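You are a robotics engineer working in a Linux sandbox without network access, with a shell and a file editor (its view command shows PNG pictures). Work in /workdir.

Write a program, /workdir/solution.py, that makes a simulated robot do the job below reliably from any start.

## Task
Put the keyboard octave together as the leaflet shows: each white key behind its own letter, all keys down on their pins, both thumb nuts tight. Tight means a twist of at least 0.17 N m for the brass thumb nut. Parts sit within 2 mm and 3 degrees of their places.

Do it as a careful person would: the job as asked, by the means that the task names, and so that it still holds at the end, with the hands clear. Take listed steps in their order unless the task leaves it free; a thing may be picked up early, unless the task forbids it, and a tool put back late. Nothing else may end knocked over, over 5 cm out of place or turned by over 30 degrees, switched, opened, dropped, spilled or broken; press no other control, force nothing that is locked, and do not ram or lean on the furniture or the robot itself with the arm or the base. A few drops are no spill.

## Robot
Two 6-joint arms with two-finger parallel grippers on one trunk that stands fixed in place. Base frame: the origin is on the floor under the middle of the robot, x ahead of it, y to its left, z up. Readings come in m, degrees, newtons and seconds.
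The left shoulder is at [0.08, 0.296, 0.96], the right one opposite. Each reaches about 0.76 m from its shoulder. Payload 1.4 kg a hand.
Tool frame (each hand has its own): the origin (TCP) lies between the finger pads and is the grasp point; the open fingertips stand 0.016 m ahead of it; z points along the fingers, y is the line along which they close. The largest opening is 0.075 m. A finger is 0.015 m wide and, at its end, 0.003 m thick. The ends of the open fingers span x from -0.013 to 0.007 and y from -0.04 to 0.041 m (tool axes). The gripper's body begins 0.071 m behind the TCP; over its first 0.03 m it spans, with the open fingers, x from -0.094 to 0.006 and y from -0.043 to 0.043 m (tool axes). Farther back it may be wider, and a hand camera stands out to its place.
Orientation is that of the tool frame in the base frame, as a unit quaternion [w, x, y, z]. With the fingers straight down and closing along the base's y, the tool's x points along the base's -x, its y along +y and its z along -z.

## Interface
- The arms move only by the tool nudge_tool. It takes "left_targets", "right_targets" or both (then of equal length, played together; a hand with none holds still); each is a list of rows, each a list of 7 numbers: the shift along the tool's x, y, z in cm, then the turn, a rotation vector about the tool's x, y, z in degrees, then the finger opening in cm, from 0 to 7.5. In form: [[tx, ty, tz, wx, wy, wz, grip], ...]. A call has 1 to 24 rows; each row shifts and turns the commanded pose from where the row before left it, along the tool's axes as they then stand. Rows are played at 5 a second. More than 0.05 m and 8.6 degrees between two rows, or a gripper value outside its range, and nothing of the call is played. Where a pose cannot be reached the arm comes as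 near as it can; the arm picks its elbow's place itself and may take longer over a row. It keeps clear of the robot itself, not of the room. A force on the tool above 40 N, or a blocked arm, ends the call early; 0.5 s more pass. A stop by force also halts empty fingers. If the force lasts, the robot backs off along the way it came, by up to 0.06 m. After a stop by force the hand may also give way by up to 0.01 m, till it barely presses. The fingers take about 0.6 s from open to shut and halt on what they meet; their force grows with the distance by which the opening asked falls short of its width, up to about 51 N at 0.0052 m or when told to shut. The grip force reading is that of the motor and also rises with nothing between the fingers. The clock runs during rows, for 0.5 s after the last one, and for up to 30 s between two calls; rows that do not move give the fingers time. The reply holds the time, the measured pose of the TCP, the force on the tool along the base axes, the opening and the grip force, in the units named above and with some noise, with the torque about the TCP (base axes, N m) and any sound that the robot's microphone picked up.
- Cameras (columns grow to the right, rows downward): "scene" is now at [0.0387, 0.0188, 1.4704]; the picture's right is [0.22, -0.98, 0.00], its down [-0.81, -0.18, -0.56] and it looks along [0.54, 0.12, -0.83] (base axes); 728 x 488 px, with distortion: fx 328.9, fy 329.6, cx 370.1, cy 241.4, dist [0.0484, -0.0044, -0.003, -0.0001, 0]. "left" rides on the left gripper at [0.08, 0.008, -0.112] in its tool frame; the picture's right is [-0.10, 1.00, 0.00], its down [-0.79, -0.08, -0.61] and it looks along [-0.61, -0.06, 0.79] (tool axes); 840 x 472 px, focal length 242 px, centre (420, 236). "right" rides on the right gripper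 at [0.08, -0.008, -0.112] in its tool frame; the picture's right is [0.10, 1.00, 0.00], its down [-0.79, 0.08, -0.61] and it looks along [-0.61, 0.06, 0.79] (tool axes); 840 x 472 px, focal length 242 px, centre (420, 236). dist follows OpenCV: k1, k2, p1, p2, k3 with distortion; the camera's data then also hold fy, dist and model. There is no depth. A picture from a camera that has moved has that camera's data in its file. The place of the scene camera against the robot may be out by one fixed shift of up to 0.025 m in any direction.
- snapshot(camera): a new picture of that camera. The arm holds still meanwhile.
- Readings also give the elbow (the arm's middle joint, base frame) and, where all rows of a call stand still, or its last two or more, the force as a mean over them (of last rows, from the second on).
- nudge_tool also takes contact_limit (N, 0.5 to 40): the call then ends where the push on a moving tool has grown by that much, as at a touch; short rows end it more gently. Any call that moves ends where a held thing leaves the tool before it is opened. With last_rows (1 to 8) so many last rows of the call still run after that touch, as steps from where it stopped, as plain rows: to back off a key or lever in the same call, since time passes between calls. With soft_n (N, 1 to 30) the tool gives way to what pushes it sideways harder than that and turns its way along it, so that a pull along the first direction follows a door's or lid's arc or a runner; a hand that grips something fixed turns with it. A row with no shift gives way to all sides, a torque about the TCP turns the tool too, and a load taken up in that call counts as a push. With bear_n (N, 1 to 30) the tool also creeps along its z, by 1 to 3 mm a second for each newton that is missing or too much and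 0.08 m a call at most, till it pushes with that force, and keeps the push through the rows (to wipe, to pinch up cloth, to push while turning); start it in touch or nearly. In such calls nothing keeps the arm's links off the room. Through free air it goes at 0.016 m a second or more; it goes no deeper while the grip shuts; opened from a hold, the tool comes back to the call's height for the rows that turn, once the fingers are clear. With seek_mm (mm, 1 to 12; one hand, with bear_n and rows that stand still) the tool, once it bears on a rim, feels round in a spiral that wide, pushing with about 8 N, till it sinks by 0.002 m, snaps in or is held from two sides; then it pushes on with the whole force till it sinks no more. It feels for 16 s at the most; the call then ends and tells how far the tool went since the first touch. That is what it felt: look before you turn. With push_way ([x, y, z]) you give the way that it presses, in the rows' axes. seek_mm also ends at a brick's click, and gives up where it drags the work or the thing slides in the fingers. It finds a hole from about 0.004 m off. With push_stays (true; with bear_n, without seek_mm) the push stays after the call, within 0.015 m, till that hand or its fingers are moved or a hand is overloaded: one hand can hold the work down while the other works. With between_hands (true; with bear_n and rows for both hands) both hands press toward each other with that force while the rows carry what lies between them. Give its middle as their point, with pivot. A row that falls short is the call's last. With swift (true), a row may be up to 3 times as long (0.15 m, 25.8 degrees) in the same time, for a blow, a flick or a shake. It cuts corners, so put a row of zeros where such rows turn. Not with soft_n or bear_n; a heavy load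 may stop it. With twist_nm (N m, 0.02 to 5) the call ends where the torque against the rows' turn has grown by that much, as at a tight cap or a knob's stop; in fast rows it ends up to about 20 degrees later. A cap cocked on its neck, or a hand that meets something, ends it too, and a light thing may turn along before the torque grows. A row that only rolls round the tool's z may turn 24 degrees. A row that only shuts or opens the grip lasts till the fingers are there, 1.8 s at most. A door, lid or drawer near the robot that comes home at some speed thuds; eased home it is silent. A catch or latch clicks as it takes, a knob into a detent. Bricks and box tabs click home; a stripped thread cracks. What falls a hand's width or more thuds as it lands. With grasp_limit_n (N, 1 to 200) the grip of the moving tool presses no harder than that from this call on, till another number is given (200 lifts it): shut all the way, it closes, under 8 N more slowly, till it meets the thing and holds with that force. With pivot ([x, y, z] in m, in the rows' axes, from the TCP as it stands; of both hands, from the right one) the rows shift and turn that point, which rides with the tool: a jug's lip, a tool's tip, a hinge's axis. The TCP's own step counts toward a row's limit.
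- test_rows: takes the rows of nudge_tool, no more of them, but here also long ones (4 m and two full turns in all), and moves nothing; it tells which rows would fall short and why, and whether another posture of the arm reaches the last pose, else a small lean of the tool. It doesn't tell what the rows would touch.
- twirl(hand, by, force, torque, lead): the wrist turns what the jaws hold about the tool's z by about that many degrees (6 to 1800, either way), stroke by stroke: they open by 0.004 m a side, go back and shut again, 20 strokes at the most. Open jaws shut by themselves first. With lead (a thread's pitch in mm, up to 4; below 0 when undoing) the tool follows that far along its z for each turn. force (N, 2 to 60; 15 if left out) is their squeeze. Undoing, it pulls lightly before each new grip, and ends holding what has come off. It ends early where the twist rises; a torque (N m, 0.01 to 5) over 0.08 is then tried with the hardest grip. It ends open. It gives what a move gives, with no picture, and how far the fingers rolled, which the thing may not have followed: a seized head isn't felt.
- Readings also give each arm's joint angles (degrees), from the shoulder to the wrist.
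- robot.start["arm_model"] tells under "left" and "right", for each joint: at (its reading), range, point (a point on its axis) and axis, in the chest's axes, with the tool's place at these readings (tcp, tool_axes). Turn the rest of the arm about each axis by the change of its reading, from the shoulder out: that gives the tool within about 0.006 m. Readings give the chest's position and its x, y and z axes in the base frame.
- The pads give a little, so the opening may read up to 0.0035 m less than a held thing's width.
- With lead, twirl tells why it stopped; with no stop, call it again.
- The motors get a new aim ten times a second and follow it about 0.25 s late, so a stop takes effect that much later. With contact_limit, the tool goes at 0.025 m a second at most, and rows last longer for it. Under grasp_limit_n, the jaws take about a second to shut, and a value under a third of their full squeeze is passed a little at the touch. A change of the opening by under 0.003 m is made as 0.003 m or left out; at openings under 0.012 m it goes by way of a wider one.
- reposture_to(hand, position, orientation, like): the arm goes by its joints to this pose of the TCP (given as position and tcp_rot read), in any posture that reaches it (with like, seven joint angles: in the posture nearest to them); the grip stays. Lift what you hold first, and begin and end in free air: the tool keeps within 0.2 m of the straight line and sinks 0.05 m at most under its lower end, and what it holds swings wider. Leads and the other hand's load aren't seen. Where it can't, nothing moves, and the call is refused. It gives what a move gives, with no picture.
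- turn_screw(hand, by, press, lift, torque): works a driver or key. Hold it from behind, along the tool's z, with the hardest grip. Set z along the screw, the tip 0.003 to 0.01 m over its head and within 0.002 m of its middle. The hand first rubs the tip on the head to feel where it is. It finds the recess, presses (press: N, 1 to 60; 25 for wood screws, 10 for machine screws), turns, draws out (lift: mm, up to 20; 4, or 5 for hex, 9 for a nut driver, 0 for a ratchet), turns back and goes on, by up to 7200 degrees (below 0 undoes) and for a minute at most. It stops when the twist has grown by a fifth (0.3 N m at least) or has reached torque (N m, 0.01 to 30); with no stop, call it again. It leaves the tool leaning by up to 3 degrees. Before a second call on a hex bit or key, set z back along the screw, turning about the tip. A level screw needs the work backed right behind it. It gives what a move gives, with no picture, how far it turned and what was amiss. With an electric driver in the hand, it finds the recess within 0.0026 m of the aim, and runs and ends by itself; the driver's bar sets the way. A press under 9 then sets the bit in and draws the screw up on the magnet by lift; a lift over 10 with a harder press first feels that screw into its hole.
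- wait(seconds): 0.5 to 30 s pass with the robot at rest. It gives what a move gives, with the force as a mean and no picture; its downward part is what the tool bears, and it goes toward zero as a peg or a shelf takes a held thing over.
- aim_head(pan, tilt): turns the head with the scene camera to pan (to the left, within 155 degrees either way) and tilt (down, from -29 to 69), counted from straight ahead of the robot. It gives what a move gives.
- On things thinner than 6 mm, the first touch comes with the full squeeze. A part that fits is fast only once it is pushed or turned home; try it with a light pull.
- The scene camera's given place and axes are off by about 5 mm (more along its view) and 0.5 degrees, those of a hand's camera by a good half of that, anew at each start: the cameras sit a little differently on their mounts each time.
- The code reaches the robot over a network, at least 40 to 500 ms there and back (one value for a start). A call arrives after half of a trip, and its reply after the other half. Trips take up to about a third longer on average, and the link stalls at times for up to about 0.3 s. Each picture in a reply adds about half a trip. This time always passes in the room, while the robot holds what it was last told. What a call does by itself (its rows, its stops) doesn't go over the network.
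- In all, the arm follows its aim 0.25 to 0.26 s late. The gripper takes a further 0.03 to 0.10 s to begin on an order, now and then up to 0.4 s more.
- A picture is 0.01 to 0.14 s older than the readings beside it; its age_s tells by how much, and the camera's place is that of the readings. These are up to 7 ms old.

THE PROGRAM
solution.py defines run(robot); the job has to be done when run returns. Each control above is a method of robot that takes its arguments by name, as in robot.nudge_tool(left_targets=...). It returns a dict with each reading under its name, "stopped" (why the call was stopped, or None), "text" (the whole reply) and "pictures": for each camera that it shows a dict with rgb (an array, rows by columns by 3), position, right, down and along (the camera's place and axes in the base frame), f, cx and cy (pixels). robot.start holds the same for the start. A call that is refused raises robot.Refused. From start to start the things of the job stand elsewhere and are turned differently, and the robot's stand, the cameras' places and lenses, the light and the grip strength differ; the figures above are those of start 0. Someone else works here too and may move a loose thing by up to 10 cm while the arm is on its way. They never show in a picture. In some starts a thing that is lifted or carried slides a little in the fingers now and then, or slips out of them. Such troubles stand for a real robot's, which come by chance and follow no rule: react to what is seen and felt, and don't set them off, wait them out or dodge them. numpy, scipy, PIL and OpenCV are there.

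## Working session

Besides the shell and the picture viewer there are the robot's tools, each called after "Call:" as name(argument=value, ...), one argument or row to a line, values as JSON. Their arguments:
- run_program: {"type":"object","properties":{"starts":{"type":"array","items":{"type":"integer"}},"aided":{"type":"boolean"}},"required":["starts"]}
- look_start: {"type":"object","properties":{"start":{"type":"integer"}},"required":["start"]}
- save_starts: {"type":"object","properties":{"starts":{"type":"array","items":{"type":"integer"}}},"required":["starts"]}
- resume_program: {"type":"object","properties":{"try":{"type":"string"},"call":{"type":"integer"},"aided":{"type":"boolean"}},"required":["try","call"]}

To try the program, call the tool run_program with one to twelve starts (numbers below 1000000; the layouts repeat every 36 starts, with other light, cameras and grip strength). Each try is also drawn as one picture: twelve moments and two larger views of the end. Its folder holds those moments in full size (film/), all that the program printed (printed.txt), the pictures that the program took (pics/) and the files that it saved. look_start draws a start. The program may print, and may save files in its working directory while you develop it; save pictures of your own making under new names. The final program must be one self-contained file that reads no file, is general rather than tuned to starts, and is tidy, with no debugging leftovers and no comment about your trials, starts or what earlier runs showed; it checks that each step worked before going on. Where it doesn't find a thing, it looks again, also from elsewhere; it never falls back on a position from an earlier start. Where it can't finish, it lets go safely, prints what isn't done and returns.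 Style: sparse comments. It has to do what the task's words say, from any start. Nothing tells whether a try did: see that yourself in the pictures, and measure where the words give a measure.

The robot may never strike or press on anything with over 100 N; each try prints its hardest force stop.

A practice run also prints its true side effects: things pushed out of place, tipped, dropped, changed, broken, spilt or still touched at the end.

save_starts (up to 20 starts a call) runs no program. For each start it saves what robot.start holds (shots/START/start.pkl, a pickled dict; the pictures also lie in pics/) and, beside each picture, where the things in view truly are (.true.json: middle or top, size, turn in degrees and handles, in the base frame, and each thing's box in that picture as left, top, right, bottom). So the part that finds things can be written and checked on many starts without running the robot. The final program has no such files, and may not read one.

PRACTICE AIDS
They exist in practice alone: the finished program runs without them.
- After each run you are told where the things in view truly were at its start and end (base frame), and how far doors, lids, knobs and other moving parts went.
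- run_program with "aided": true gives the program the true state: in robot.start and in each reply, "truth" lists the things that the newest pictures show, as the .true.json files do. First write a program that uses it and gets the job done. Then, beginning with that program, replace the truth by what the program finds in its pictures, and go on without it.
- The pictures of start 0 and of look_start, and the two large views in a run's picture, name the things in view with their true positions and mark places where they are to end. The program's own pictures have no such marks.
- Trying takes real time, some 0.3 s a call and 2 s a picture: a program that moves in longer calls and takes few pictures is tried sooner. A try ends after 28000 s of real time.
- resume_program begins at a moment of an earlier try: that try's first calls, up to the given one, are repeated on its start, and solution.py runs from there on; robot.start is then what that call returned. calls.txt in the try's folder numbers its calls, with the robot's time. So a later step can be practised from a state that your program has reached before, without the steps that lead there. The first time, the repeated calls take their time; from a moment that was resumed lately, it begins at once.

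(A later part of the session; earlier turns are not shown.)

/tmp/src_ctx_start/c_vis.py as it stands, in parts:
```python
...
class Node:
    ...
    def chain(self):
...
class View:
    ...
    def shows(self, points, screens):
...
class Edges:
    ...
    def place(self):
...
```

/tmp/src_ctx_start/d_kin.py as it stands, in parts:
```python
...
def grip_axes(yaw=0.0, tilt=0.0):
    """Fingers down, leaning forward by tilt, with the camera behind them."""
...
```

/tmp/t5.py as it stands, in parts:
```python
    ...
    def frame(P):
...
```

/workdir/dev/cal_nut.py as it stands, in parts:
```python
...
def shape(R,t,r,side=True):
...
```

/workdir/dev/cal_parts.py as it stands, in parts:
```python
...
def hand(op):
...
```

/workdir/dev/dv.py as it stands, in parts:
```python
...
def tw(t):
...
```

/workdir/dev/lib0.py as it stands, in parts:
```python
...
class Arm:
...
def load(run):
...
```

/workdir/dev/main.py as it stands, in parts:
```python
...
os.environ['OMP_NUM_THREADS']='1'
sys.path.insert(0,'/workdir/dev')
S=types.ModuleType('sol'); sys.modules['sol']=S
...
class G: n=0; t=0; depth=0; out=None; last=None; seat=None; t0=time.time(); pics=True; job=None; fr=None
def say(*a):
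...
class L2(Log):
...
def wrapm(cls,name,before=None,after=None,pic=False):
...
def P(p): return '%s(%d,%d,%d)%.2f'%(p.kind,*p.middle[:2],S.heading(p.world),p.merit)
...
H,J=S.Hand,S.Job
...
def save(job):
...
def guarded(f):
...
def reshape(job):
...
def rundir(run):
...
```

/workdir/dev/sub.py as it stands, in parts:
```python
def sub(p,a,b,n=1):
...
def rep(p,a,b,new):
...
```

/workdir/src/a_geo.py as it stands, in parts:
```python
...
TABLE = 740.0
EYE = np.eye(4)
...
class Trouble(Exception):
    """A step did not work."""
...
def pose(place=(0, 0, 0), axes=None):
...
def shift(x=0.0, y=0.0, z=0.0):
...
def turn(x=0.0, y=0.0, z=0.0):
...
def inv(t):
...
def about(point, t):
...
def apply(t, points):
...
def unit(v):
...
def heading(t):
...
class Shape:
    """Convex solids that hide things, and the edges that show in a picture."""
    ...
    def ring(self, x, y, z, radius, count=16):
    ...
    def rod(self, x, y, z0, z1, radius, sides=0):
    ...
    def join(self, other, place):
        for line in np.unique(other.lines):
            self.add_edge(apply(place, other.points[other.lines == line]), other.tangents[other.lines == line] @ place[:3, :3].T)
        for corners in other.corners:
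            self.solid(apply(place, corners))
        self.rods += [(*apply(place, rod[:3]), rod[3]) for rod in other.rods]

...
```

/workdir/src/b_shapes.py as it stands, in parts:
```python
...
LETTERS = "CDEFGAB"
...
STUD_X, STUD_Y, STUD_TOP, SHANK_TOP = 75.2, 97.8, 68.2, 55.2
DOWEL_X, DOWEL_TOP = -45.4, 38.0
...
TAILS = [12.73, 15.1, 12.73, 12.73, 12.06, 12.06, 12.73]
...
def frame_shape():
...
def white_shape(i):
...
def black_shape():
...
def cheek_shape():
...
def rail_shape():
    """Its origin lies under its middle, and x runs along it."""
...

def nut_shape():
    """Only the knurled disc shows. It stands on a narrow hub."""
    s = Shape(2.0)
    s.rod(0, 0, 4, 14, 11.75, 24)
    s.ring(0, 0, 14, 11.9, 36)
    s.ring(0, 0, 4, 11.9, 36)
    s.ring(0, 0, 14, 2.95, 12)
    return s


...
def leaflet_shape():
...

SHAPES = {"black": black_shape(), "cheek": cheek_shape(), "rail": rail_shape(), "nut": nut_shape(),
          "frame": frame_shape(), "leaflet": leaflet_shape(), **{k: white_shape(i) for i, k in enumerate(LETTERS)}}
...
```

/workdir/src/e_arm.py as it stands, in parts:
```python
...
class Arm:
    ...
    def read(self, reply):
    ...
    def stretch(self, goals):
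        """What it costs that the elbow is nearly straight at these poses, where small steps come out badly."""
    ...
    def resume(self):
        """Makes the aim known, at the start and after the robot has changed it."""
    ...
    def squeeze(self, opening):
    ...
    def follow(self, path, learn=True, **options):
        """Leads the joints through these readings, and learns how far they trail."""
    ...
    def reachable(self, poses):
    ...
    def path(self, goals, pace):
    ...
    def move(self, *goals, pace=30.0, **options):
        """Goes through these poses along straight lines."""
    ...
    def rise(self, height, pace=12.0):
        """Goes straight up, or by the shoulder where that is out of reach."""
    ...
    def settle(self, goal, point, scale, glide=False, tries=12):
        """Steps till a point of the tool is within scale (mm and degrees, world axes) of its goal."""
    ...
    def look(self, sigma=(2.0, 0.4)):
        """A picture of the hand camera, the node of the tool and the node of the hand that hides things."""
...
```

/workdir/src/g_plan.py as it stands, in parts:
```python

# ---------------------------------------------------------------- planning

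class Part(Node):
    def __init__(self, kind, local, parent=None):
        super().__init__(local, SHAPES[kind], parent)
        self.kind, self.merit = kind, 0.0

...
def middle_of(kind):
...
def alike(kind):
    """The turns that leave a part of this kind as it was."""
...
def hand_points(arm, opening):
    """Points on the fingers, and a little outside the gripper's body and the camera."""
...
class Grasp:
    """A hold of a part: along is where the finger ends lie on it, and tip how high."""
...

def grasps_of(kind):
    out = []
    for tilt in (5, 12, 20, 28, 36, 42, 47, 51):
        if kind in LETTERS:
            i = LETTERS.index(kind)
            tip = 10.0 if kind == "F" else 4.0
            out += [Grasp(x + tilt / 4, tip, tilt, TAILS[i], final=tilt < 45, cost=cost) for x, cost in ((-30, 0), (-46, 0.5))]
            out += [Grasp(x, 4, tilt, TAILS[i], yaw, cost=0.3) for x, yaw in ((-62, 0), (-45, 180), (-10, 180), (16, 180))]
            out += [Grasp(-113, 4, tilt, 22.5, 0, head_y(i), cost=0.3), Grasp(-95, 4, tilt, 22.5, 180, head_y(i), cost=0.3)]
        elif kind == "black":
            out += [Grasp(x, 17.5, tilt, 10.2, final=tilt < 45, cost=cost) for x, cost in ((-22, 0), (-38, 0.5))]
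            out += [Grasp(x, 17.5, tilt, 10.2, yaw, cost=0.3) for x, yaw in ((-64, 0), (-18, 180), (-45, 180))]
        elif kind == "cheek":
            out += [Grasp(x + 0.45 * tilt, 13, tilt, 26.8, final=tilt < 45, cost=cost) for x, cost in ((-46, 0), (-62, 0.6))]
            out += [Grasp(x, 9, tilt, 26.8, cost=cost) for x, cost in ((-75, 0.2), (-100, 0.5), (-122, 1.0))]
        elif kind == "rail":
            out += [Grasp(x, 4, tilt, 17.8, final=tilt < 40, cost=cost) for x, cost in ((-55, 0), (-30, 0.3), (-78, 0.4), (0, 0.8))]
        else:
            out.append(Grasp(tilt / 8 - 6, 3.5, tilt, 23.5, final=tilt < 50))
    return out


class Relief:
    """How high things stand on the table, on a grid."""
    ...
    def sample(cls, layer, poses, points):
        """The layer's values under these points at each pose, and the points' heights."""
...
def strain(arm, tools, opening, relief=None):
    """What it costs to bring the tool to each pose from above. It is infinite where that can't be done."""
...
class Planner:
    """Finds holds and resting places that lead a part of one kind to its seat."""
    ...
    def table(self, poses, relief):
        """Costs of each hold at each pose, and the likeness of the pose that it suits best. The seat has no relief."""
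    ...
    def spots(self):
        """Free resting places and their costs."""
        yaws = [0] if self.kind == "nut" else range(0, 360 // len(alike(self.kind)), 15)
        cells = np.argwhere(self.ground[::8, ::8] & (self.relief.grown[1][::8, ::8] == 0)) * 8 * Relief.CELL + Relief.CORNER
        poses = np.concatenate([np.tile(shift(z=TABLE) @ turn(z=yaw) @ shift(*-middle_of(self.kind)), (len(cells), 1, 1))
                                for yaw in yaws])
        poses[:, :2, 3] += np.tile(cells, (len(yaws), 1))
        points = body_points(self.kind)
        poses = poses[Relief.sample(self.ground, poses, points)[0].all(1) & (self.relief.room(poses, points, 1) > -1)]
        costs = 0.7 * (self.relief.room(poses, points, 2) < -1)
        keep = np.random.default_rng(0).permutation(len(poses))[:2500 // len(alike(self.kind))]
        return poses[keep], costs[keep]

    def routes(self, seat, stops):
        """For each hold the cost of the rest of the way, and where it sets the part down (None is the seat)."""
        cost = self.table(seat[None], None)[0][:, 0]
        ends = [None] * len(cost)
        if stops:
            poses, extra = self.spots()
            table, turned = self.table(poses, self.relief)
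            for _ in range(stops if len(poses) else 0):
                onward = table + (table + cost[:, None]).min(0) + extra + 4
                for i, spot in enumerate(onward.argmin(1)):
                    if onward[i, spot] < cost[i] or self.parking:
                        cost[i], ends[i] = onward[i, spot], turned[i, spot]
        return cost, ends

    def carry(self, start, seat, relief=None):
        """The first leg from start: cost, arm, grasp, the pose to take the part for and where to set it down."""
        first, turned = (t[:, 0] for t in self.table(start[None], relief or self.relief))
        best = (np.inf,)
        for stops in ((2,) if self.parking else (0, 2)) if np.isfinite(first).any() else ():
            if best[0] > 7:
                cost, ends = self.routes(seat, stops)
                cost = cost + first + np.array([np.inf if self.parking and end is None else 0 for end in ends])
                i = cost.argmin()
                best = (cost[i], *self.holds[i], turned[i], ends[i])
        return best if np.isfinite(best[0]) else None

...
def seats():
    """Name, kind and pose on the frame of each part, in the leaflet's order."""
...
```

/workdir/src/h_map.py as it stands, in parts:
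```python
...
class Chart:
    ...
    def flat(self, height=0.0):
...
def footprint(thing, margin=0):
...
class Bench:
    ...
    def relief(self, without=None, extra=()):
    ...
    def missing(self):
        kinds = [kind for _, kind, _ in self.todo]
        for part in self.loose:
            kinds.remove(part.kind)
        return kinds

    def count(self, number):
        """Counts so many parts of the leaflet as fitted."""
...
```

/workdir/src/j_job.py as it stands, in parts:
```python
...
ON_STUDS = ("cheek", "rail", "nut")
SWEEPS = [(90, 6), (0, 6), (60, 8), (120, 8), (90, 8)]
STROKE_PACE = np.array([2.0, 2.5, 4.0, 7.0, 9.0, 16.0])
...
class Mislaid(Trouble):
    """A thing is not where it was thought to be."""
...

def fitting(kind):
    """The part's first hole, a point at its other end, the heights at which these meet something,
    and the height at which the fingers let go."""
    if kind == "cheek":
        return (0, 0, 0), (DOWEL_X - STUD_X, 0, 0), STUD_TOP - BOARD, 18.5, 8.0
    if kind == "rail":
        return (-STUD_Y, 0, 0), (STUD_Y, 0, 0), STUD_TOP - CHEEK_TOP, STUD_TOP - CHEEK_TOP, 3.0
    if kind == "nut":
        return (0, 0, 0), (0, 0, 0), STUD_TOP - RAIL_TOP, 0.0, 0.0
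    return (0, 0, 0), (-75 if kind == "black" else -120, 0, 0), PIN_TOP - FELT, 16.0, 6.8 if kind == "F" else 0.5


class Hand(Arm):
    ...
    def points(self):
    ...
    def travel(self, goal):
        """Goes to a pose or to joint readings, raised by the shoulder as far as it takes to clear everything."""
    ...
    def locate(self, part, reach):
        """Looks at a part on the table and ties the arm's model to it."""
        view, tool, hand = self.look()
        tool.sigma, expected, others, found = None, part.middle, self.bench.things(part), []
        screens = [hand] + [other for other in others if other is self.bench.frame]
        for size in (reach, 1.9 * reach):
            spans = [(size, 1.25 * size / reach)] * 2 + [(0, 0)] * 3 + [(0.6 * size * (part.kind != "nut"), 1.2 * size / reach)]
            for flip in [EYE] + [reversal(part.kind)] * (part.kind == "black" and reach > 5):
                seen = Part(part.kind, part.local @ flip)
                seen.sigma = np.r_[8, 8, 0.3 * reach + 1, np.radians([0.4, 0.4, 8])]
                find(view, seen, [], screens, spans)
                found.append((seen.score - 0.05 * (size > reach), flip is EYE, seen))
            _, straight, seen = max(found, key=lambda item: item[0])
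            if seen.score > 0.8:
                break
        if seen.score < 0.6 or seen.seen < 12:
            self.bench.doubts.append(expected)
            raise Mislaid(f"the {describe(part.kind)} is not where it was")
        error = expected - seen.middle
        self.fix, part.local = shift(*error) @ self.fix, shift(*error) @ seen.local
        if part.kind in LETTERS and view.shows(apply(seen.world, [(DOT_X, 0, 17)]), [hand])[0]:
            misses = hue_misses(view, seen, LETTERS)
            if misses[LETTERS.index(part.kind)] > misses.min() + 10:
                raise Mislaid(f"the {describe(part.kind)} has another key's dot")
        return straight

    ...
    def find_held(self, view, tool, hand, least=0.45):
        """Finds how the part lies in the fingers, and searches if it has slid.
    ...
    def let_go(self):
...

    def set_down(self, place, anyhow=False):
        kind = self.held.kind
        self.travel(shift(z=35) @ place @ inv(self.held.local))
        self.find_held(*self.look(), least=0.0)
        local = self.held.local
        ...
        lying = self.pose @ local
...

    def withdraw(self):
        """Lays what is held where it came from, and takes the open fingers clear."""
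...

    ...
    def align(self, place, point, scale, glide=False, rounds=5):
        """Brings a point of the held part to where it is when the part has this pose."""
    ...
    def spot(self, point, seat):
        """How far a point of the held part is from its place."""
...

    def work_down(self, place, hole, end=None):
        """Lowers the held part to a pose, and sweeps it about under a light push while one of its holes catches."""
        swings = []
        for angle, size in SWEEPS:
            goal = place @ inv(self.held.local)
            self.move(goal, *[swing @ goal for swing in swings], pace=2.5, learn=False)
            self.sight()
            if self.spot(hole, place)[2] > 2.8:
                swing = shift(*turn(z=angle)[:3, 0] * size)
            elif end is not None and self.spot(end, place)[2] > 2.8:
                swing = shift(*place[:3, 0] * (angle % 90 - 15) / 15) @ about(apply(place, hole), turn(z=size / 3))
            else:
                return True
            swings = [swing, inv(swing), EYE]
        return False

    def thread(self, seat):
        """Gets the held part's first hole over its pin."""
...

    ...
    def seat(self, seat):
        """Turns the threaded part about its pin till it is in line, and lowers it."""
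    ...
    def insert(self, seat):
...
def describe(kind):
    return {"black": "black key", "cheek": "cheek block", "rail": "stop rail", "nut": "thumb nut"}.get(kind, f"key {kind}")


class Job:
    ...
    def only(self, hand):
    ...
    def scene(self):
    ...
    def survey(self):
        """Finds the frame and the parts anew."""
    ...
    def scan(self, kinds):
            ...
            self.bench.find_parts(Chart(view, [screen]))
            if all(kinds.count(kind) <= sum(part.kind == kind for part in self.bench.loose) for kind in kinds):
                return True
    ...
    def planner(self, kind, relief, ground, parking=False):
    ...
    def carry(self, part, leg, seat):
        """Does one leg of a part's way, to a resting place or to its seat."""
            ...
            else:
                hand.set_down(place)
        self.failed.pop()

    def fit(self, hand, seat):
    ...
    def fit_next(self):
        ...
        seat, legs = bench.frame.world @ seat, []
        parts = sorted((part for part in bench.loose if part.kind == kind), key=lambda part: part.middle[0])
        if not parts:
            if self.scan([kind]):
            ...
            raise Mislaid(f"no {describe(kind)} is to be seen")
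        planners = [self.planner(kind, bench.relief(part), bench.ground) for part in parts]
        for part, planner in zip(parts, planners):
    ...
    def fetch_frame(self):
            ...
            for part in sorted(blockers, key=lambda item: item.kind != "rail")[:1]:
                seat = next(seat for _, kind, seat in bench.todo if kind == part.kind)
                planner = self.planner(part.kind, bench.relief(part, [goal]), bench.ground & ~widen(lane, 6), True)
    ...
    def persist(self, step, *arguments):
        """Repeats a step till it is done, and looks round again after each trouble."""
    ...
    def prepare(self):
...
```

View /tmp/a.png

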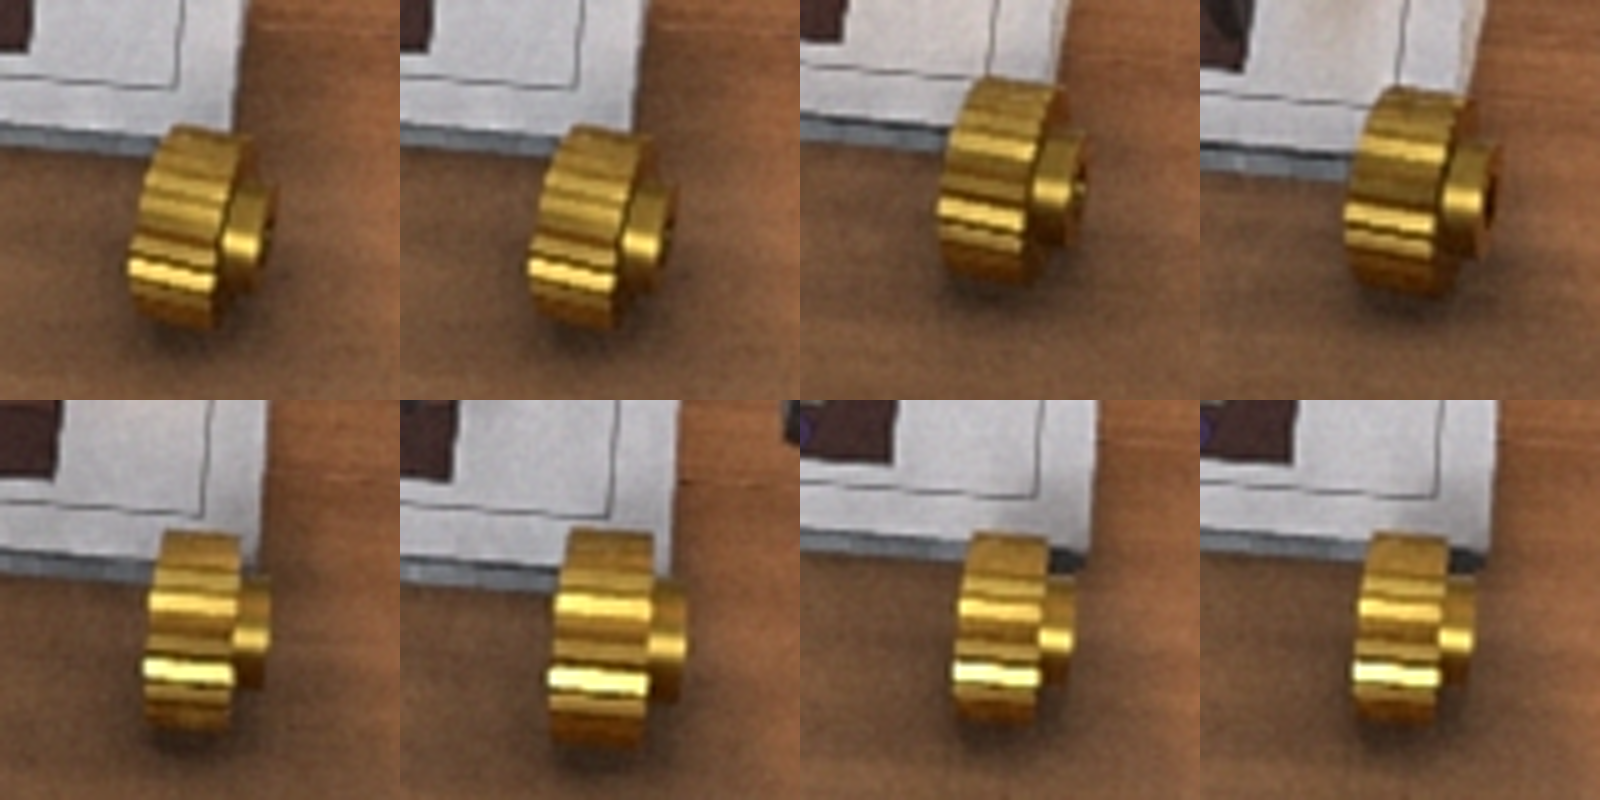

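```bash
cd /workdir; cat dev/sub.py; mkdir -p bak/c032; cp src/*.py bak/c032/; cat > /tmp/e.py <<'E'
import sys; sys.path.insert(0,'/workdir/dev')
from sub import *
sub('a_geo.py','''        self.rods += [(*apply(place, rod[:3]), rod[3]) for rod in other.rods]''','''        self.rods += [(*apply(place, rod[:3]), rod[3]) for rod in other.rods if abs(place[2, 2]) > 0.9]''')
sub('b_shapes.py','''def nut_shape():
    """Only the knurled disc shows. It stands on a narrow hub."""
    s = Shape(2.0)
''','''def nut_shape(hub=False):
    """The knurled disc stands on a narrow hub, which shows only when the nut has tipped."""
    s = Shape(2.0)
    if hub:
        s.rod(0, 0, 0, 4, 6.5, 16)
        s.ring(0, 0, 0, 6.6, 20)
        s.ring(0, 0, 4, 6.6, 20)
''')
s=open('/workdir/src/b_shapes.py').read()
s=s[:s.index('SHAPES = {')]+'''def grounded(shape, place, give):
    """This pose, with the shape let down on the table and its ends free to give way by some degrees."""
    centre = np.average([c.mean(0) for c in shape.corners], 0, [ConvexHull(c).volume for c in shape.corners])
    options = [turn(y=pitch) @ place for pitch in np.linspace(-give, give, 71)]
    options = [shift(z=-apply(t, np.vstack(shape.corners))[:, 2].min()) @ t for t in options]
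    return min(options, key=lambda t: apply(t, centre)[2])


def tipped_shape(kind):
    """The shape of a tipped part as it lies, and the upright part's pose in it."""
    s, source = Shape(), nut_shape(True) if base(kind) == "nut" else SHAPES[base(kind)]
    rest = grounded(source, turn(x=90 * quarters(kind)), 7.0 * (base(kind) in LETTERS))
    s.join(source, rest)
    return s, rest


def base(kind):
    return kind.partition("/")[0]


def quarters(kind):
    """A kind such as "C/1" is a part that lies rolled by so many quarter turns about its x."""
    return int(kind.partition("/")[2] or 0)


def righted(kind):
    """The kind after a quarter turn toward upright."""
    return base(kind) + "/1" * (quarters(kind) == 2)


SHAPES = {"black": black_shape(), "cheek": cheek_shape(), "rail": rail_shape(), "nut": nut_shape(),
          "frame": frame_shape(), "leaflet": leaflet_shape(), **{k: white_shape(i) for i, k in enumerate(LETTERS)}}
LIKENESS = {"cheek": [EYE, shift(DOWEL_X - STUD_X) @ turn(z=180)], "rail": [EYE, turn(z=180)],
            "nut": [turn(z=a) for a in range(0, 360, 20)], "nut/2": [turn(z=a) for a in range(0, 360, 20)]}
TIPPED = [f"{kind}/{n}" for kind in (*LETTERS, "black", "cheek", "rail") for n in (1, 2, 3)] + ["nut/1", "nut/2"]
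RESTS = {kind: tipped_shape(kind)[1] for kind in TIPPED}
SHAPES.update({kind: tipped_shape(kind)[0] for kind in TIPPED})
'''
open('/workdir/src/b_shapes.py','w').write(s)

sub('g_plan.py','''def grasps_of(kind):
    out = []
''','''def tipped_grasps(kind):
    """Shallow holds across a tipped part. A nut is turned over about the line along which the fingers close."""
    name, out = base(kind), []
    half = TAILS[LETTERS.index(name)] / 2 if name in LETTERS else np.vstack(SHAPES[name].corners)[:, 1].max()
    low, high = {"black": (0, 27.8), "cheek": (0, 21.4), "rail": (0, 12), "nut": (4, 14)}.get(name, (0, 16))
    places = {"black": (-30, -16, -55), "cheek": (-60, -35, -85), "rail": (0, -35, 35), "nut": (0,)}.get(name, (-55, -30, 0))
    for cost, x in enumerate(places):
        waist = apply(RESTS[kind], [(x, y, z) for y in (-half, half) for z in (low, high)])
        (_, aside, middle), width, top = waist.mean(0), np.ptp(waist[:, 1]), waist[:, 2].max()
        for yaw, way in ((0, 1), (180, -1)):
            out += [Grasp(x - 4 * way, top - 5, tilt, width, yaw, aside, name != "nut", 0.5 * cost) for tilt in (5, 12, 20, 28)]
            out += [Grasp(x - 4 * way, top - 8, tilt, width, yaw, aside, cost=0.5 * cost) for tilt in (36, 42, 47, 51)]
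    for yaw, tilt in [(yaw, tilt) for yaw in (90, -90) for tilt in (-35, 47) if name == "nut"]:
        corner = apply(shift(0, aside, max(middle, 8.5)) @ grip_axes(yaw, tilt), (5, 0, 5))
        out.append(Grasp(corner[0], corner[2], tilt, 23.5, yaw, corner[1], True, -((tilt - 20) / 30) ** 2))
    return out


def leaning(kind):
    """How a tipped part touches down against its next resting pose. It falls the rest of the way."""
    landed = RESTS.get(righted(kind), EYE) @ inv(RESTS[kind])
    lean = (8 if base(kind) == "nut" else 20) * np.sign(landed[1, 2])
    return grounded(SHAPES[kind], turn(x=lean) @ landed, 7.0 * (base(kind) in LETTERS))


def grasps_of(kind):
    if kind in TIPPED:
        return tipped_grasps(kind)
    out = []
''')
sub('g_plan.py','''        yaws = [0] if self.kind == "nut" else range(0, 360 // len(alike(self.kind)), 15)
''','''        yaws = range(0, 360 // len(alike(self.kind)) - 14, 15)
''')
sub('g_plan.py','''    def routes(self, seat, stops):
        """For each hold the cost of the rest of the way, and where it sets the part down (None is the seat)."""
        cost = self.table(seat[None], None)[0][:, 0]
        ends = [None] * len(cost)
''','''    def landings(self):
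        """For each hold of a tipped part, what it costs to lay it on its next face, and the pose in which it does."""
        kind, arms = righted(self.kind), {arm for arm, _ in self.holds}
        onward = Planner([(arm, g) for arm in arms for g in grasps_of(kind) if g.final], kind, self.relief, self.ground, False)
        poses, extra = onward.spots()
        if not len(poses):
            raise Trouble("there is no room to turn a part over")
        extra = np.repeat(extra + np.minimum(onward.table(poses, self.relief)[0].min(0), 6), len(alike(kind)))
        poses = (poses[:, None] @ alike(kind)).reshape(-1, 4, 4) @ leaning(self.kind)
        costs = np.full((len(self.holds), len(poses)), np.inf)
        for cost, (arm, grasp) in zip(costs, self.holds):
            if grasp.final:
                tools = poses @ grasp.pose
                under, height = Relief.sample(self.relief.grown[2], tools, np.vstack([hand_points(arm, grasp.width), WRIST]))
                free = (height > np.where(under > 0, under + 5, -20)).all(1)
                cost[free] = grasp.cost + extra[free] + strain(arm, tools[free], 0) + arm.stretch(tools[free])
        return costs.min(1), list(poses[costs.argmin(1)])

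    def routes(self, seat, stops):
        """For each hold the cost of the rest of the way, and where it sets the part down (None is the seat)."""
        if self.kind in TIPPED:
            cost, ends = self.landings()
        else:
            cost, ends = self.table(seat[None], None)[0][:, 0], [None] * len(self.holds)
''')
sub('g_plan.py','''        for stops in ((2,) if self.parking else (0, 2)) if np.isfinite(first).any() else ():''','''        for stops in ((2,) if self.parking or self.kind in TIPPED else (0, 2)) if np.isfinite(first).any() else ():''')
sub('g_plan.py','''# ---------------------------------------------------------------- planning

''','''# ---------------------------------------------------------------- planning

WRIST = np.array([(x, y, z) for x in (-80, -44, -8) for y in (-40, 40) for z in (-100, -135, -170, -205)])


''')

rep('j_job.py','''    def set_down(self, place, anyhow=False):''','''    def withdraw(self):''','''    def touch_down(self, place, push):
        """Lowers the held part to a pose on the table, aiming deeper by push. It tells the pose that it has then."""
        self.travel(shift(z=35) @ place @ inv(self.held.local))
        self.find_held(*self.look(), least=0.0)
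        goal, middle = place @ inv(self.held.local), apply(self.held.local, middle_of(self.held.kind))
        self.move(shift(z=12) @ goal, pace=10)
        self.settle(shift(z=12) @ goal, middle, (2, 2, 3, 1, 1, 1), tries=5)
        self.move(shift(z=-push) @ goal, pace=5, learn=False)
        return self.pose @ self.held.local

    def set_down(self, place, anyhow=False):
        kind, lying = self.held.kind, self.touch_down(place, 4)
        if apply(lying, middle_of(kind))[2] > TABLE + 7.5 and not anyhow:
            self.bench.ground = self.bench.ground & ~footprint(Part(kind, place))
            raise Mislaid(f"something lies where the {describe(kind)} was to go")
        self.bench.loose.append(Part(kind, flat(lying)))
        self.let_go()

    def turn_over(self, place):
        """Leans a tipped part on its next face, and draws the lower finger out from under it."""
        kind, lying = self.held.kind, self.touch_down(place, 9)
        self.bench.loose.append(Part(righted(kind), flat(lying @ inv(leaning(kind)))))
        self.held, tool = None, self.pose
        self.squeeze(self.grasp.width + 10)
        self.move(shift(*unit(tool[:3, 2] * [1, 1, 0]) * -20 * abs(tool[2, 1])) @ tool, pace=4, learn=False)
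        self.rise(45, 10)

''')
sub('j_job.py','''def fitting(kind):''','''def flat(t):
    """The nearest pose that lies level on the table."""
    return shift(*t[:2, 3], TABLE) @ turn(z=heading(t))


def fitting(kind):''')
sub('j_job.py','''            else:
                hand.set_down(place)
        self.failed.pop()''','''            elif place[2, 2] < 0.9:
                hand.turn_over(place)
            else:
                hand.set_down(place)
        self.failed.pop()''')
sub('j_job.py','''    return {"black": "black key", "cheek": "cheek block", "rail": "stop rail", "nut": "thumb nut"}.get(kind, f"key {kind}")''','''    names = {"black": "black key", "cheek": "cheek block", "rail": "stop rail", "nut": "thumb nut"}
    return names.get(base(kind), f"key {base(kind)}")''')
sub('j_job.py','''(0.6 * size * (part.kind != "nut"), 1.2 * size / reach)''','''(0.6 * size * (len(alike(part.kind)) < 3), 1.2 * size / reach)''')
sub('j_job.py','''        parts = sorted((part for part in bench.loose if part.kind == kind), key=lambda part: part.middle[0])
''','''        parts = sorted((part for part in bench.loose if base(part.kind) == kind), key=lambda part: part.middle[0])
        parts = [part for part in parts if part.kind in TIPPED] or parts
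''')
sub('j_job.py','''self.planner(kind, bench.relief(part), bench.ground) for part in parts''','''self.planner(part.kind, bench.relief(part), bench.ground) for part in parts''')
sub('j_job.py','''sum(part.kind == kind for part in self.bench.loose)''','''sum(base(part.kind) == kind for part in self.bench.loose)''')
sub('j_job.py','''in bench.todo if kind == part.kind)''','''in bench.todo if kind == base(part.kind))''')
sub('h_map.py','''            kinds.remove(part.kind)''','''            kinds.remove(base(part.kind))''')
E
python /tmp/e.py; cat dev/t_plan.py; python - <<'E'
import sys; sys.path.insert(0,'/workdir/dev')
from main import *
for k in ['C/1','C/2','C/3','D/1','black/1','black/3','cheek/1','rail/1','nut/1','nut/2']:
    print(k,tw(S.RESTS[k]),'lean',tw(S.leaning(k)))
    g=[g for g in S.grasps_of(k) if g.final][0]
    t=S.leaning(k)@g.pose
    print('    w %.1f tip %.1f'%(g.width,g.tip),'fingers z',S.apply(t,[(6,s*(g.width/2+3),17) for s in (1,-1)])[:,2],'body',S.apply(t,[(6,s*43,-71) for s in (1,-1)])[:,2],'z axis',t[:3,2])
E
```

```text
def sub(p,a,b,n=1):
    p='/workdir/src/'+p; s=open(p).read(); assert a in s,(p,a); open(p,'w').write(s.replace(a,b,n))
def rep(p,a,b,new):
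    p='/workdir/src/'+p; s=open(p).read(); i=s.index(a); j=s.index(b,i+1) if b else len(s); open(p,'w').write(s[:i]+new+s[j:])
exec(open('/workdir/dev/main.py').read())
LY=pickle.load(open('/workdir/dev/layouts.pkl','rb')); G.out=open('/dev/null','w')
class R:
    def __init__(s,st): s.start=st
for s in map(int,sys.argv[1:]):
    st=pickle.load(open('/workdir/shots/%d/start.pkl'%s,'rb')); c,F,tp=LY[s]; job=S.Job(R(st)); b=job.bench
    b.frame=S.Part('frame',S.shift(min(0,S.NEAREST+5-F[0,3]))@F); b.loose=[S.Part(S.LETTERS[k] if k in range(7) else k,T) for k,T in tp if k!='frame']
    b.clutter=np.zeros(S.Relief.SIZE); loc=S.apply(S.inv(F),S.Chart.GRID); b.table=(loc[...,0]>-240)&(loc[...,0]<130)&(abs(loc[...,1])<440); b.ground=b.table
    o='%d F(%d,%d,%d)'%(s,*F[:2,3],S.heading(F)); t0=time.time()
    for name,kind,seat in S.seats():
        ps=sorted([p for p in b.loose if p.kind==kind],key=lambda p:p.middle[0])
        if not ps: continue
        p=ps[0]
        pl=job.planner(kind,b.relief(p),b.ground); leg=pl.carry(p.world,b.frame.world@seat)
        if not leg: o+=' %s:NONE'%kind
        elif leg[4] is not None: o+=' %s:via%.0f'%(kind[:2],leg[0])
        else:
            t=b.frame.world@seat@S.alike(kind)@leg[2].pose; e=np.nanmax(leg[1].chain.guess(t)[:,2]); o+=' %s:%s%d/%d'%(kind[:2],leg[1].name[0],leg[2].tilt,e)
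        b.loose.remove(p)
    print(o,flush=True)
C/1 [ 0.    0.    8.81 89.93  4.24 -4.24] lean [  0.73  -8.24   0.06 -69.87  -3.14   4.4 ]
    w 16.0 tip 15.3 fingers z [ 2.45 23.11] body [ 2.48 83.26] z axis [ 0.17 -0.92 -0.34]
C/2 [  0.   0.  16. 180.   0.   0.] lean [ -0.   -18.05   8.28 -69.95   3.3    4.71]
    w 12.7 tip 11.0 fingers z [ 8.49 26.02] body [ 7.69 88.14] z axis [ 0.09 -0.93 -0.35]
C/3 [  0.     0.     6.37 -90.    -0.    -0.  ] lean [ 0.    5.98  0.   70.    0.    0.  ]
    w 16.0 tip 7.7 fingers z [20.5  -0.18] body [80.55 -0.26] z axis [ 0.09  0.94 -0.34]
D/1 [ 0.    0.    8.54 89.99  1.57 -1.57] lean [  0.27  -8.02   0.12 -69.98  -1.22   1.59]
    w 16.0 tip 13.0 fingers z [ 1.66 22.33] body [ 1.57 82.38] z axis [ 0.12 -0.93 -0.34]
black/1 [ 0.    0.    6.25 90.    0.    0.  ] lean [  0.    -5.87  -0.   -70.     0.     0.  ]
    w 27.8 tip 7.5 fingers z [-0.25 31.51] body [ 5.2  86.02] z axis [ 0.09 -0.94 -0.34]
black/3 [  0.     0.     6.25 -90.    -0.    -0.  ] lean [ 0.    5.87  0.   70.    0.    0.  ]
    w 27.8 tip 7.5 fingers z [31.51 -0.25] body [86.02  5.2 ] z axis [ 0.09  0.94 -0.34]
cheek/1 [ 0.    0.   13.38 90.    0.    0.  ] lean [  0.   -12.57  -0.   -70.     0.     0.  ]
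    w 21.4 tip 21.8 fingers z [ 4.62 30.37] body [ 7.07 87.89] z axis [ 0.09 -0.94 -0.34]
rail/1 [ 0.    0.    8.88 90.    0.    0.  ] lean [  0.    -8.34  -0.   -70.     0.     0.  ]
    w 12.0 tip 12.8 fingers z [ 1.55 18.46] body [-0.42 80.39] z axis [ 0.09 -0.94 -0.34]
nut/1 [ 0.    0.   11.75 90.    0.    0.  ] lean [  0.   -11.64  -0.73 -82.     0.     0.  ]
    w 23.5 tip 10.5 fingers z [16.54 16.54] body [-23.41 -23.41] z axis [-0.   -0.89  0.45]
nut/2 [  0.   0.  14. 180.   0.   0.] lean [  0.   -15.5   11.64 -82.     0.     0.  ]
    w 23.5 tip 7.3 fingers z [19.54 19.54] body [-20.41 -20.41] z axis [-0.   -0.89  0.45]
```

```bash
cd /workdir; cat > /tmp/e.py <<'E'
import sys; sys.path.insert(0,'/workdir/dev')
from sub import *
rep('j_job.py','''    def work_down(self''','''    def thread(self''','''    def work_down(self, place, hole, end=None):
        """Lowers the held part to a pose, and rubs it about under a light push while one of its holes catches."""
        rub, point = [], apply(place, hole)
        outward = unit((point - self.chain.points[0]) * [1, 1, 0])
        for size in (4, -5, 6, -6, 0):
            goal = place @ inv(self.held.local)
            self.follow(self.path([goal], 2.5) + self.reachable([move @ goal for move in rub]), learn=False)
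            self.sight()
            if self.spot(hole, place)[2] > 2.8:
                rub = [shift(*size * slow * outward + 4 * fast * np.cross(UP, outward)) for slow, fast in RASTER]
            elif end is not None and self.spot(end, place)[2] > 2.8:
                rub = [shift(*size / 2 * slow * place[:3, 0]) @ about(point, turn(z=1.6 * fast)) for slow, fast in RASTER]
            else:
                return True
        return False

''')
sub('j_job.py','''SWEEPS = [(90, 6), (0, 6), (60, 8), (120, 8), (90, 8)]''','''RASTER = np.c_[np.interp(range(22), [0, 3, 17, 21], [0, 1, -1, 0]), np.r_[np.resize([1, 1, -1, -1], 20), 0, 0]]''')
E
python /tmp/e.py
cat > dev/exp32.py <<'E'
exec(open('/workdir/dev/main.py').read())
START=int(os.getcwd().split('start')[-1]) if 'start' in os.getcwd() else -1
class TL(L2):
    truth={}
    def put(s,name,kw,r):
        L2.put(s,name,kw,r)
        for t in r.get('truth') or []: s.truth[t['name']]=dict(t,n=G.n)
def old_work_down(self, place, hole, end=None):
    swings=[]
    for angle,size in [(90, 6), (0, 6), (60, 8), (120, 8), (90, 8)]:
        goal=place@S.inv(self.held.local)
        self.move(goal,*[s@goal for s in swings],pace=2.5,learn=False); self.sight()
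        if self.spot(hole,place)[2]>2.8: swing=S.shift(*S.turn(z=angle)[:3,0]*size)
        elif end is not None and self.spot(end,place)[2]>2.8: swing=S.shift(*place[:3,0]*(angle%90-15)/15)@S.about(S.apply(place,hole),S.turn(z=size/3))
        else: return True
        swings=[swing,S.inv(swing),S.EYE]
    return False
def ledge(robot):
    full=S.seats(); S.seats=lambda: full[12:15]
    job=S.Job(TL(robot)); G.job=job; G.pics=False
    pl=H.pass_ledge; done=set(); rng=np.random.default_rng(START); R0=S.RASTER.copy()
    R1=np.c_[np.interp(range(44),[0,5,36,43],[0,1,-1,0]),np.r_[np.resize([1,1,1,-1,-1,-1],42),0,0]*0.8]
    sg=H.sight; cnt=[0]
    def sight(self,*a,**k): cnt[0]+=1; return sg(self,*a,**k)
    H.sight=sight
    def pass_ledge(self,seat,hole,end=None):
        if job.done not in done:
            done.add(job.done); L=S.SHANK_TOP-(S.inv(self.bench.frame.world)@seat)[2,3]
            for t in range(15):
                a=rng.uniform(0,6.3); off=seat@S.shift(1.1*np.cos(a),1.1*np.sin(a))
                self.move(seat@S.shift(z=L+3)@S.inv(self.held.local),pace=4,learn=False); self.sight()
                self.align(off@S.shift(z=L+3),hole,(0.8,0.8,1.5,1.0,1.0,0.5),rounds=1)
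                if max(self.spot(p,seat)[2] for p in (hole,end or hole))>L+11 or np.abs(self.spot(hole,seat)[:2]).max()>3.5: say('TRIAL off'); break
                cnt[0]=0; v=t%3; S.RASTER=R1 if v==2 else R0
                ok=(old_work_down if v==0 else H.work_down)(self,off@S.shift(z=L-6),hole,end)
                say('TRIAL',self.held.kind,self.name,'variant',v,'ok',ok,'rounds',cnt[0]-1)
            S.RASTER=R0
        return pl(self,seat,hole,end)
    H.pass_ledge=pass_ledge
    job.survey()
    for h in job.hands: h.resume()
    S.seats=lambda: full; job.bench.count(0); job.prepare()
    S.seats=lambda: full[12:15]+full[:12]+full[15:]; job.bench.count(0)
    while job.done<3: job.persist(job.advance)
NAMES={'black':'black','cheek':'cheek','rail':'rail','nut':'nut'}
def turns(robot,plan):
    job=S.Job(TL(robot)); G.job=job; job.prepare(); b=job.bench
    wrapm(H,'touch_down',lambda h,p,push:'%s %s'%(h.held.kind,tw(p)),lambda h,r,p,push:'%s in hand %s q %s F %s'%(tw(S.inv(p)@r),tw(h.grasp.pose@h.held.local),h.q.round(),h.force))
    for k in list(S.LETTERS)+list(NAMES):
        S.RESTS[k+'/0']=S.EYE; S.SHAPES[k+'/0']=S.nut_shape(True) if k=='nut' else S.SHAPES[k]; S.TIPPED.append(k+'/0')
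    S.LIKENESS['nut/0']=S.LIKENESS['nut']
    sq=S.Arm.squeeze
    def squeeze(self,o):
        if getattr(G,'shoot',0) and self.held is None and o>0:
            G.shoot=0; job.scene(); self.look(); say('LEANING',near(G.where)); sq(self,o); job.scene(); say('OPENED',near(G.where),self.force)
        else: sq(self,o)
    S.Arm.squeeze=squeeze
    to=H.turn_over
    def turn_over(self,place): G.shoot=1; G.where=S.apply(place,S.middle_of(self.held.kind)); to(self,place)
    H.turn_over=turn_over
    def near(p):
        ts=[t for t in TL.truth.values() if t['name']==G.name] if G.name else TL.truth.values()
        t=min(ts,key=lambda t:np.linalg.norm(np.array(t['centre'][:2])*1000-p[:2])); return {k:v for k,v in t.items() if k not in('box','handles')}
    for name,seq in plan:
        part=min((p for p in b.loose if p.kind==name),key=lambda p:p.middle[0]); G.name=None; job.scene(); G.name=near(part.middle)['name']
        say('PART',G.name,near(part.middle)); b.loose.remove(part); part=S.Part(name+'/0',part.local); b.loose.append(part)
        try:
            for q in seq:
                after=name+('/%d'%q if q else ''); S.righted=lambda kind:after
                for tries in range(4):
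                    pl=job.planner(part.kind,b.relief(part),b.ground); t0=time.time(); leg=pl.carry(part.world,S.EYE)
                    say('PLAN',part.kind,'->',after,'%.1fs'%(time.time()-t0))
                    if not leg: raise S.Trouble('no plan')
                    job.carry(part,leg,None); part=b.loose[-1]
                    if part.kind==after: break
                job.only(None); job.scene(); t=near(part.middle)
                say('RESULT',after,'expected',part.middle.round(),round(S.heading(part.world)),t)
                pickle.dump(dict(n=G.n,kind=after,world=part.world,truth=t),open('states.pkl','ab')); save(job)
                if abs((t.get('tilt') or 0)-[0,90,180,90][q])>25: raise S.Trouble('wrong face')
                if not q: b.loose.remove(part); part=S.Part(name+'/0',part.local); b.loose.append(part)
        except S.Trouble as e:
            say('FAILED',e); say(traceback.format_exc()); G.shoot=0
            for h in job.hands: h.withdraw()
            job.only(None); job.scene()
PLANS={17:[('C',[3,2,1,0]),('black',[1,0,3,0]),('nut',[1,2,1,0])],20:[('nut',[1,2,1,0]),('D',[1,2,3,0]),('cheek',[3,2,1,0])],
       12:[('rail',[3,2,1,0]),('black',[3,0,1,0]),('E',[1,2,1,0])],15:[('G',[3,2,1,0]),('cheek',[1,0]),('nut',[1,0]),('black',[1,0])]}
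def main(robot):
    guarded(lambda: turns(robot,PLANS[START]) if START in PLANS else ledge(robot))
E
cat > solution.py <<'E'
exec(open('/workdir/dev/exp32.py').read())
def run(robot): main(robot)
E
cat > dev/t_turn.py <<'E'
exec(open('/workdir/dev/main.py').read())
G.out=open('/dev/null','w')
rng=np.random.default_rng(0)
for run in sys.argv[1:]:
    cks=sorted(glob.glob(rundir(run)+'/ck*.pkl')); job,_=pickle.load(open(cks[2],'rb')); reshape(job); b=job.bench
    for name in ['C','black','cheek','rail','nut']:
        p0=[p for p in b.loose if p.kind==name][-1]; o=run+' '+P(p0)
        for q in (1,2):
            k='%s/%d'%(name,q); p=S.Part(k,S.shift(*p0.middle)@S.turn(z=S.heading(p0.world)+rng.uniform(-20,20)+(name=='nut')*rng.uniform(0,360))@S.shift(*-S.middle_of(k))); t0=time.time()
            leg=job.planner(k,b.relief(p0),b.ground).carry(p.world,S.EYE)
            o+='  | %s '%k+('NONE' if not leg else '%.1f %s t%d %s (%d,%d)'%(leg[0],leg[1].name[0],leg[2].tilt,'turn' if leg[4][2,2]<.9 else 'via',*S.apply(leg[4],S.middle_of(k))[:2]))+' %.0fs'%(time.time()-t0)
        print(o,flush=True)
E
python dev/t_turn.py 31.17 31.20 31.12 31.15; python - <<'E'
import sys; sys.path.insert(0,'/workdir/dev')
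from lib0 import *
import glob,json
f=sorted(glob.glob('/workdir/shots/17/pics/*scene*.true.json'))[0]; print(open(f).read()[:900])
E
```

```text
{"time_s": 0.0, "things": [{"name": "red dot key", "centre": [0.327, 0.241, 0.748], "size": [0.022, 0.15, 0.016], "yaw": -100.0, "tilt": 0, "foot_top_z": [0.74, 0.756], "box": [223, 253, 254, 320]}, {"name": "orange dot key", "centre": [0.612, 0.309, 0.748], "size": [0.022, 0.15, 0.016], "yaw": -94.0, "tilt": 0, "foot_top_z": [0.74, 0.756], "box": [216, 142, 238, 198]}, {"name": "yellow dot key", "centre": [0.396, 0.349, 0.748], "size": [0.022, 0.15, 0.016], "yaw": -87.0, "tilt": 0, "foot_top_z": [0.74, 0.756], "box": [180, 219, 205, 289]}, {"name": "green dot key", "centre": [0.33, 0.19, 0.748], "size": [0.023, 0.15, 0.016], "yaw": -90.0, "tilt": 0, "foot_top_z": [0.74, 0.756], "box": [256, 245, 273, 318]}, {"name": "teal dot key", "centre": [0.513, 0.24, 0.748], "size": [0.022, 0.15, 0.016], "yaw": -88.0, "tilt": 0, "foot_top_z": [0.74, 0.756]}, {"name": "blue dot key", "centre": [0.50Traceback (most recent call last):
  File "/workdir/dev/t_turn.py", line 7, in <module>
    p0=[p for p in b.loose if p.kind==name][-1]; o=run+' '+P(p0)
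       ~~~~~~~~~~~~~~~~~~~~~~~~~~~~~~~~~~~~^^^^
IndexError: list index out of range
```

```bash
cd /workdir; python - <<'E'
import glob,json
f=sorted(glob.glob('/workdir/shots/17/pics/*scene*.true.json'))[0]; print([t['name'] for t in json.load(open(f))['things']])
E
sed -i "s/job,_=pickle.load(open(cks\[2\],'rb'));/job=[j for j in (pickle.load(open(c,'rb'))[0] for c in cks[:4]) if len(j.bench.todo)==17][-1];/" dev/t_turn.py; python dev/t_turn.py 31.17 31.20 31.12 31.15
```

```text
['red dot key', 'orange dot key', 'yellow dot key', 'green dot key', 'teal dot key', 'blue dot key', 'purple dot key', 'black key', 'black key', 'black key', 'black key', 'black key', 'cheek block', 'cheek block', 'stop rail', 'brass thumb nut']
31.17 C(317,247,-10)0.00  | C/1 NONE 1s  | C/2 NONE 1s
31.17 black(299,-173,-6)0.39  | black/1 8.2 r t5 via (244,-24) 1s  | black/2 12.2 r t5 via (244,-40) 1s
31.17 cheek(455,-192,157)0.45  | cheek/1 0.8 r t20 turn (520,-168) 1s  | cheek/2 0.7 r t20 turn (503,-154) 1s
31.17 rail(265,57,109)0.68  | rail/1 NONE 1s  | rail/2 NONE 1s
31.17 nut(581,-257,0)0.57  | nut/1 5.1 r t47 via (324,168) 1s  | nut/2 1.0 r t47 turn (244,-80) 1s
31.20 C(389,280,-8)0.00  | C/1 NONE 1s  | C/2 NONE 1s
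31.20 black(474,-332,-6)0.32  | black/1 7.8 r t20 via (276,56) 1s  | black/2 NONE 1s
31.20 cheek(530,-114,169)0.38  | cheek/1 7.8 r t12 turn (642,-111) 1s  | cheek/2 3.8 r t20 turn (512,-74) 1s
31.20 rail(326,28,73)0.59  | rail/1 NONE 0s  | rail/2 NONE 1s
31.20 nut(477,-282,0)0.50  | nut/1 5.0 r t20 via (516,-248) 1s  | nut/2 0.7 r t47 turn (280,-175) 1s
31.12 C(323,199,0)0.00  | C/1 NONE 0s  | C/2 NONE 1s
31.12 black(277,-239,-8)0.35  | black/1 NONE 1s  | black/2 NONE 1s
31.12 cheek(643,-324,16)0.38  | cheek/1 15.8 r t28 via (372,-232) 0s  | cheek/2 13.0 r t36 via (452,-184) 0s
31.12 rail(274,-4,86)0.64  | rail/1 NONE 1s  | rail/2 NONE 1s
31.12 nut(503,-320,0)0.61  | nut/1 5.0 r t20 via (452,-312) 1s  | nut/2 0.6 r t-35 turn (331,108) 1s
31.15 C(461,313,2)0.00  | C/1 10.8 l t5 turn (733,-12) 1s  | C/2 7.2 l t12 turn (749,88) 1s
31.15 black(488,-257,6)0.42  | black/1 8.0 r t12 turn (715,47) 1s  | black/2 8.9 r t12 turn (699,84) 2s
31.15 cheek(561,-314,-1)0.37  | cheek/1 9.0 r t12 turn (703,83) 1s  | cheek/2 9.0 r t12 turn (701,65) 1s
31.15 rail(389,-165,89)0.79  | rail/1 1.4 l t28 turn (398,-168) 1s  | rail/2 1.3 l t28 turn (396,-184) 1s
31.15 nut(731,-157,0)0.52  | nut/1 8.2 r t47 via (388,-312) 0s  | nut/2 8.5 r t47 via (404,-312) 0s
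```

```bash
cd /workdir; cat > /tmp/q.py <<'E'
exec(open('/workdir/dev/main.py').read())
G.out=open('/dev/null','w'); ims=[]
for run in ['31.17','31.20','31.12','31.15']:
    cks=sorted(glob.glob(rundir(run)+'/ck*.pkl')); job=[j for j in (pickle.load(open(c,'rb'))[0] for c in cks[:4]) if len(j.bench.todo)==17][-1]; reshape(job); b=job.bench
    rel_=b.relief(); im=np.zeros(S.Relief.SIZE+(3,),np.uint8); im[b.table]=60; im[b.ground]=(60,110,60); im[rel_.heights>0]=200; im[b.clutter>0]=(200,100,100)
    if run=='31.17':
        h=job.hands[0]; print(h.chain.range); k='D/1'
        for x in range(200,800,40):
            o='%d '%x
            for y in range(640,-300,-60):
                poses=np.array([S.shift(x,y,740)@S.turn(z=a)@S.shift(*-S.middle_of('D')) for a in range(0,360,15)])@S.leaning(k)
                n=np.any([np.isfinite(S.strain(h,poses@g.pose,0)) for g in S.grasps_of(k) if g.final and g.cost<0.4],0).sum(); o+=' %2d'%n
            print(o)
    ims.append(im[::-1,::-1])
cv2.imwrite('/tmp/a.png',np.vstack([np.hstack(ims[:2]),np.hstack(ims[2:])]))
E
python /tmp/q.py; sed -n 60,92p src/d_kin.py
```

```text
[[-148.  173.]
 [ -88.  118.]
 [   2.  175.]
 [ -88.   88.]
 [   2.  178.]
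 [-118.  118.]]
200   3  3  3  3  5  8  9  6  4  3  3  3  4  4  5  5
240   5  5  4  4  4  7  8  4  3  4  4  4  4  6  7  6
280   5  5  5  5  6  5  5  4  4  4  4  5  6  7  7  7
320   5  5  6  5  6  7  7  7  5  5  5  5  6  8  8  8
360  11 10 10 11 10 10 12 10 10  9  9 10 13 12 10  9
400  13 10 11 10 10 10 11 10 11 11 13 13 14 12 11  9
440  14 13 13 10 11 10 10 10 10 14 13 13 13 12 11  9
480  13 13 13 13 11 13 11 13 11 13 14 13 13 11 10  7
520  12 13 14 12 14 13 13 13 14 13 13 12 11 10  8  6
560  11 12 13 13 14 13 14 13 13 13 13 12 11  9  7  4
600  11 12 12 13 12 13 13 13 13 12 11 11 10  8  5  0
640   9 10 11 12 12 12 12 12 11 12 11  9  8  6  0  0
680   8  9  9 10 11 11 11 11 11 10  9  8  6  3  0  0
720   6  7  9  9  9  9 10  9  9  8  7  6  1  0  0  0
760   0  5  6  8  8  8  8  8  7  6  5  0  0  0  0  0
        pitch = np.exp(1j * np.angle(flat(goals[:, :3, 2], radial) / flat(self.tool[:3, 2], home_radial)))
        span = flat(way, radial) - flat(home[1] - base, home_radial) - flat(home[4] - home[3], home_radial) * pitch
        cosine = (abs(span) ** 2 + abs(upper) ** 2 - abs(fore) ** 2) / (2 * abs(span) * abs(upper))
        lifted = span / abs(span) * abs(upper) * np.exp(1j * np.arccos(np.clip(cosine, -1, 1)))
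        q = np.zeros((len(goals), 6))
        q[:, 0] = np.arctan2(np.cross(home_radial, radial) @ self.axes[0], radial @ home_radial)
        q[:, 1:4] = -np.diff(np.angle([1 + 0 * span, lifted / upper, (span - lifted) / fore, pitch]), axis=0).T
        left = (about(0, q[:, 0]) @ about(1, q[:, 1:4].sum(1))).transpose(0, 2, 1) @ goals[:, :3, :3]
        for i, column in ((4, 2), (5, 0)):
            have, want = np.cross(self.axes[i], self.tool[:3, column]), np.cross(self.axes[i], left[:, :, column])
            q[:, i] = np.arctan2(np.cross(have, want) @ self.axes[i], want @ have)
            left = about(i, -q[:, i]) @ left
        q = np.degrees(q) + self.at
        q[:, 3::2] = wrap(q[:, 3::2])
        return np.where(np.abs(cosine[:, None]) < 1, q, np.nan)

    def solve(self, goal, start=None):
        """Joint angles for a pose, or None."""
        q = self.guess(goal[None])[0] if start is None else np.array(start, float)
        for _ in range(0 if np.isnan(q[0]) else 25):
            t = self.forward(q)
            miss = np.r_[goal[:3, 3] - t[:3, 3], cv2.Rodrigues(goal[:3, :3] @ t[:3, :3].T)[0][:, 0] * 200]
            if np.abs(miss).max() < 0.005:
                return q
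            jac = self.rates(q) * np.array([1, 1, 1, 200, 200, 200])[:, None]
            step = np.linalg.solve(jac.T @ jac + 1e-3 * np.eye(6), jac.T @ miss)
            q = q + step * min(1.0, 20 / np.abs(step).max())
        return None

    def slack(self, q):
        """Degrees that are left to the nearest end of a joint's range, or to the stretched elbow."""
        return np.nan_to_num(np.minimum(np.minimum(q - self.range[:, 0], self.range[:, 1] - q).min(-1),
                                        (q[..., 2] - STRETCHED) / 1.5), nan=-1.0)
```

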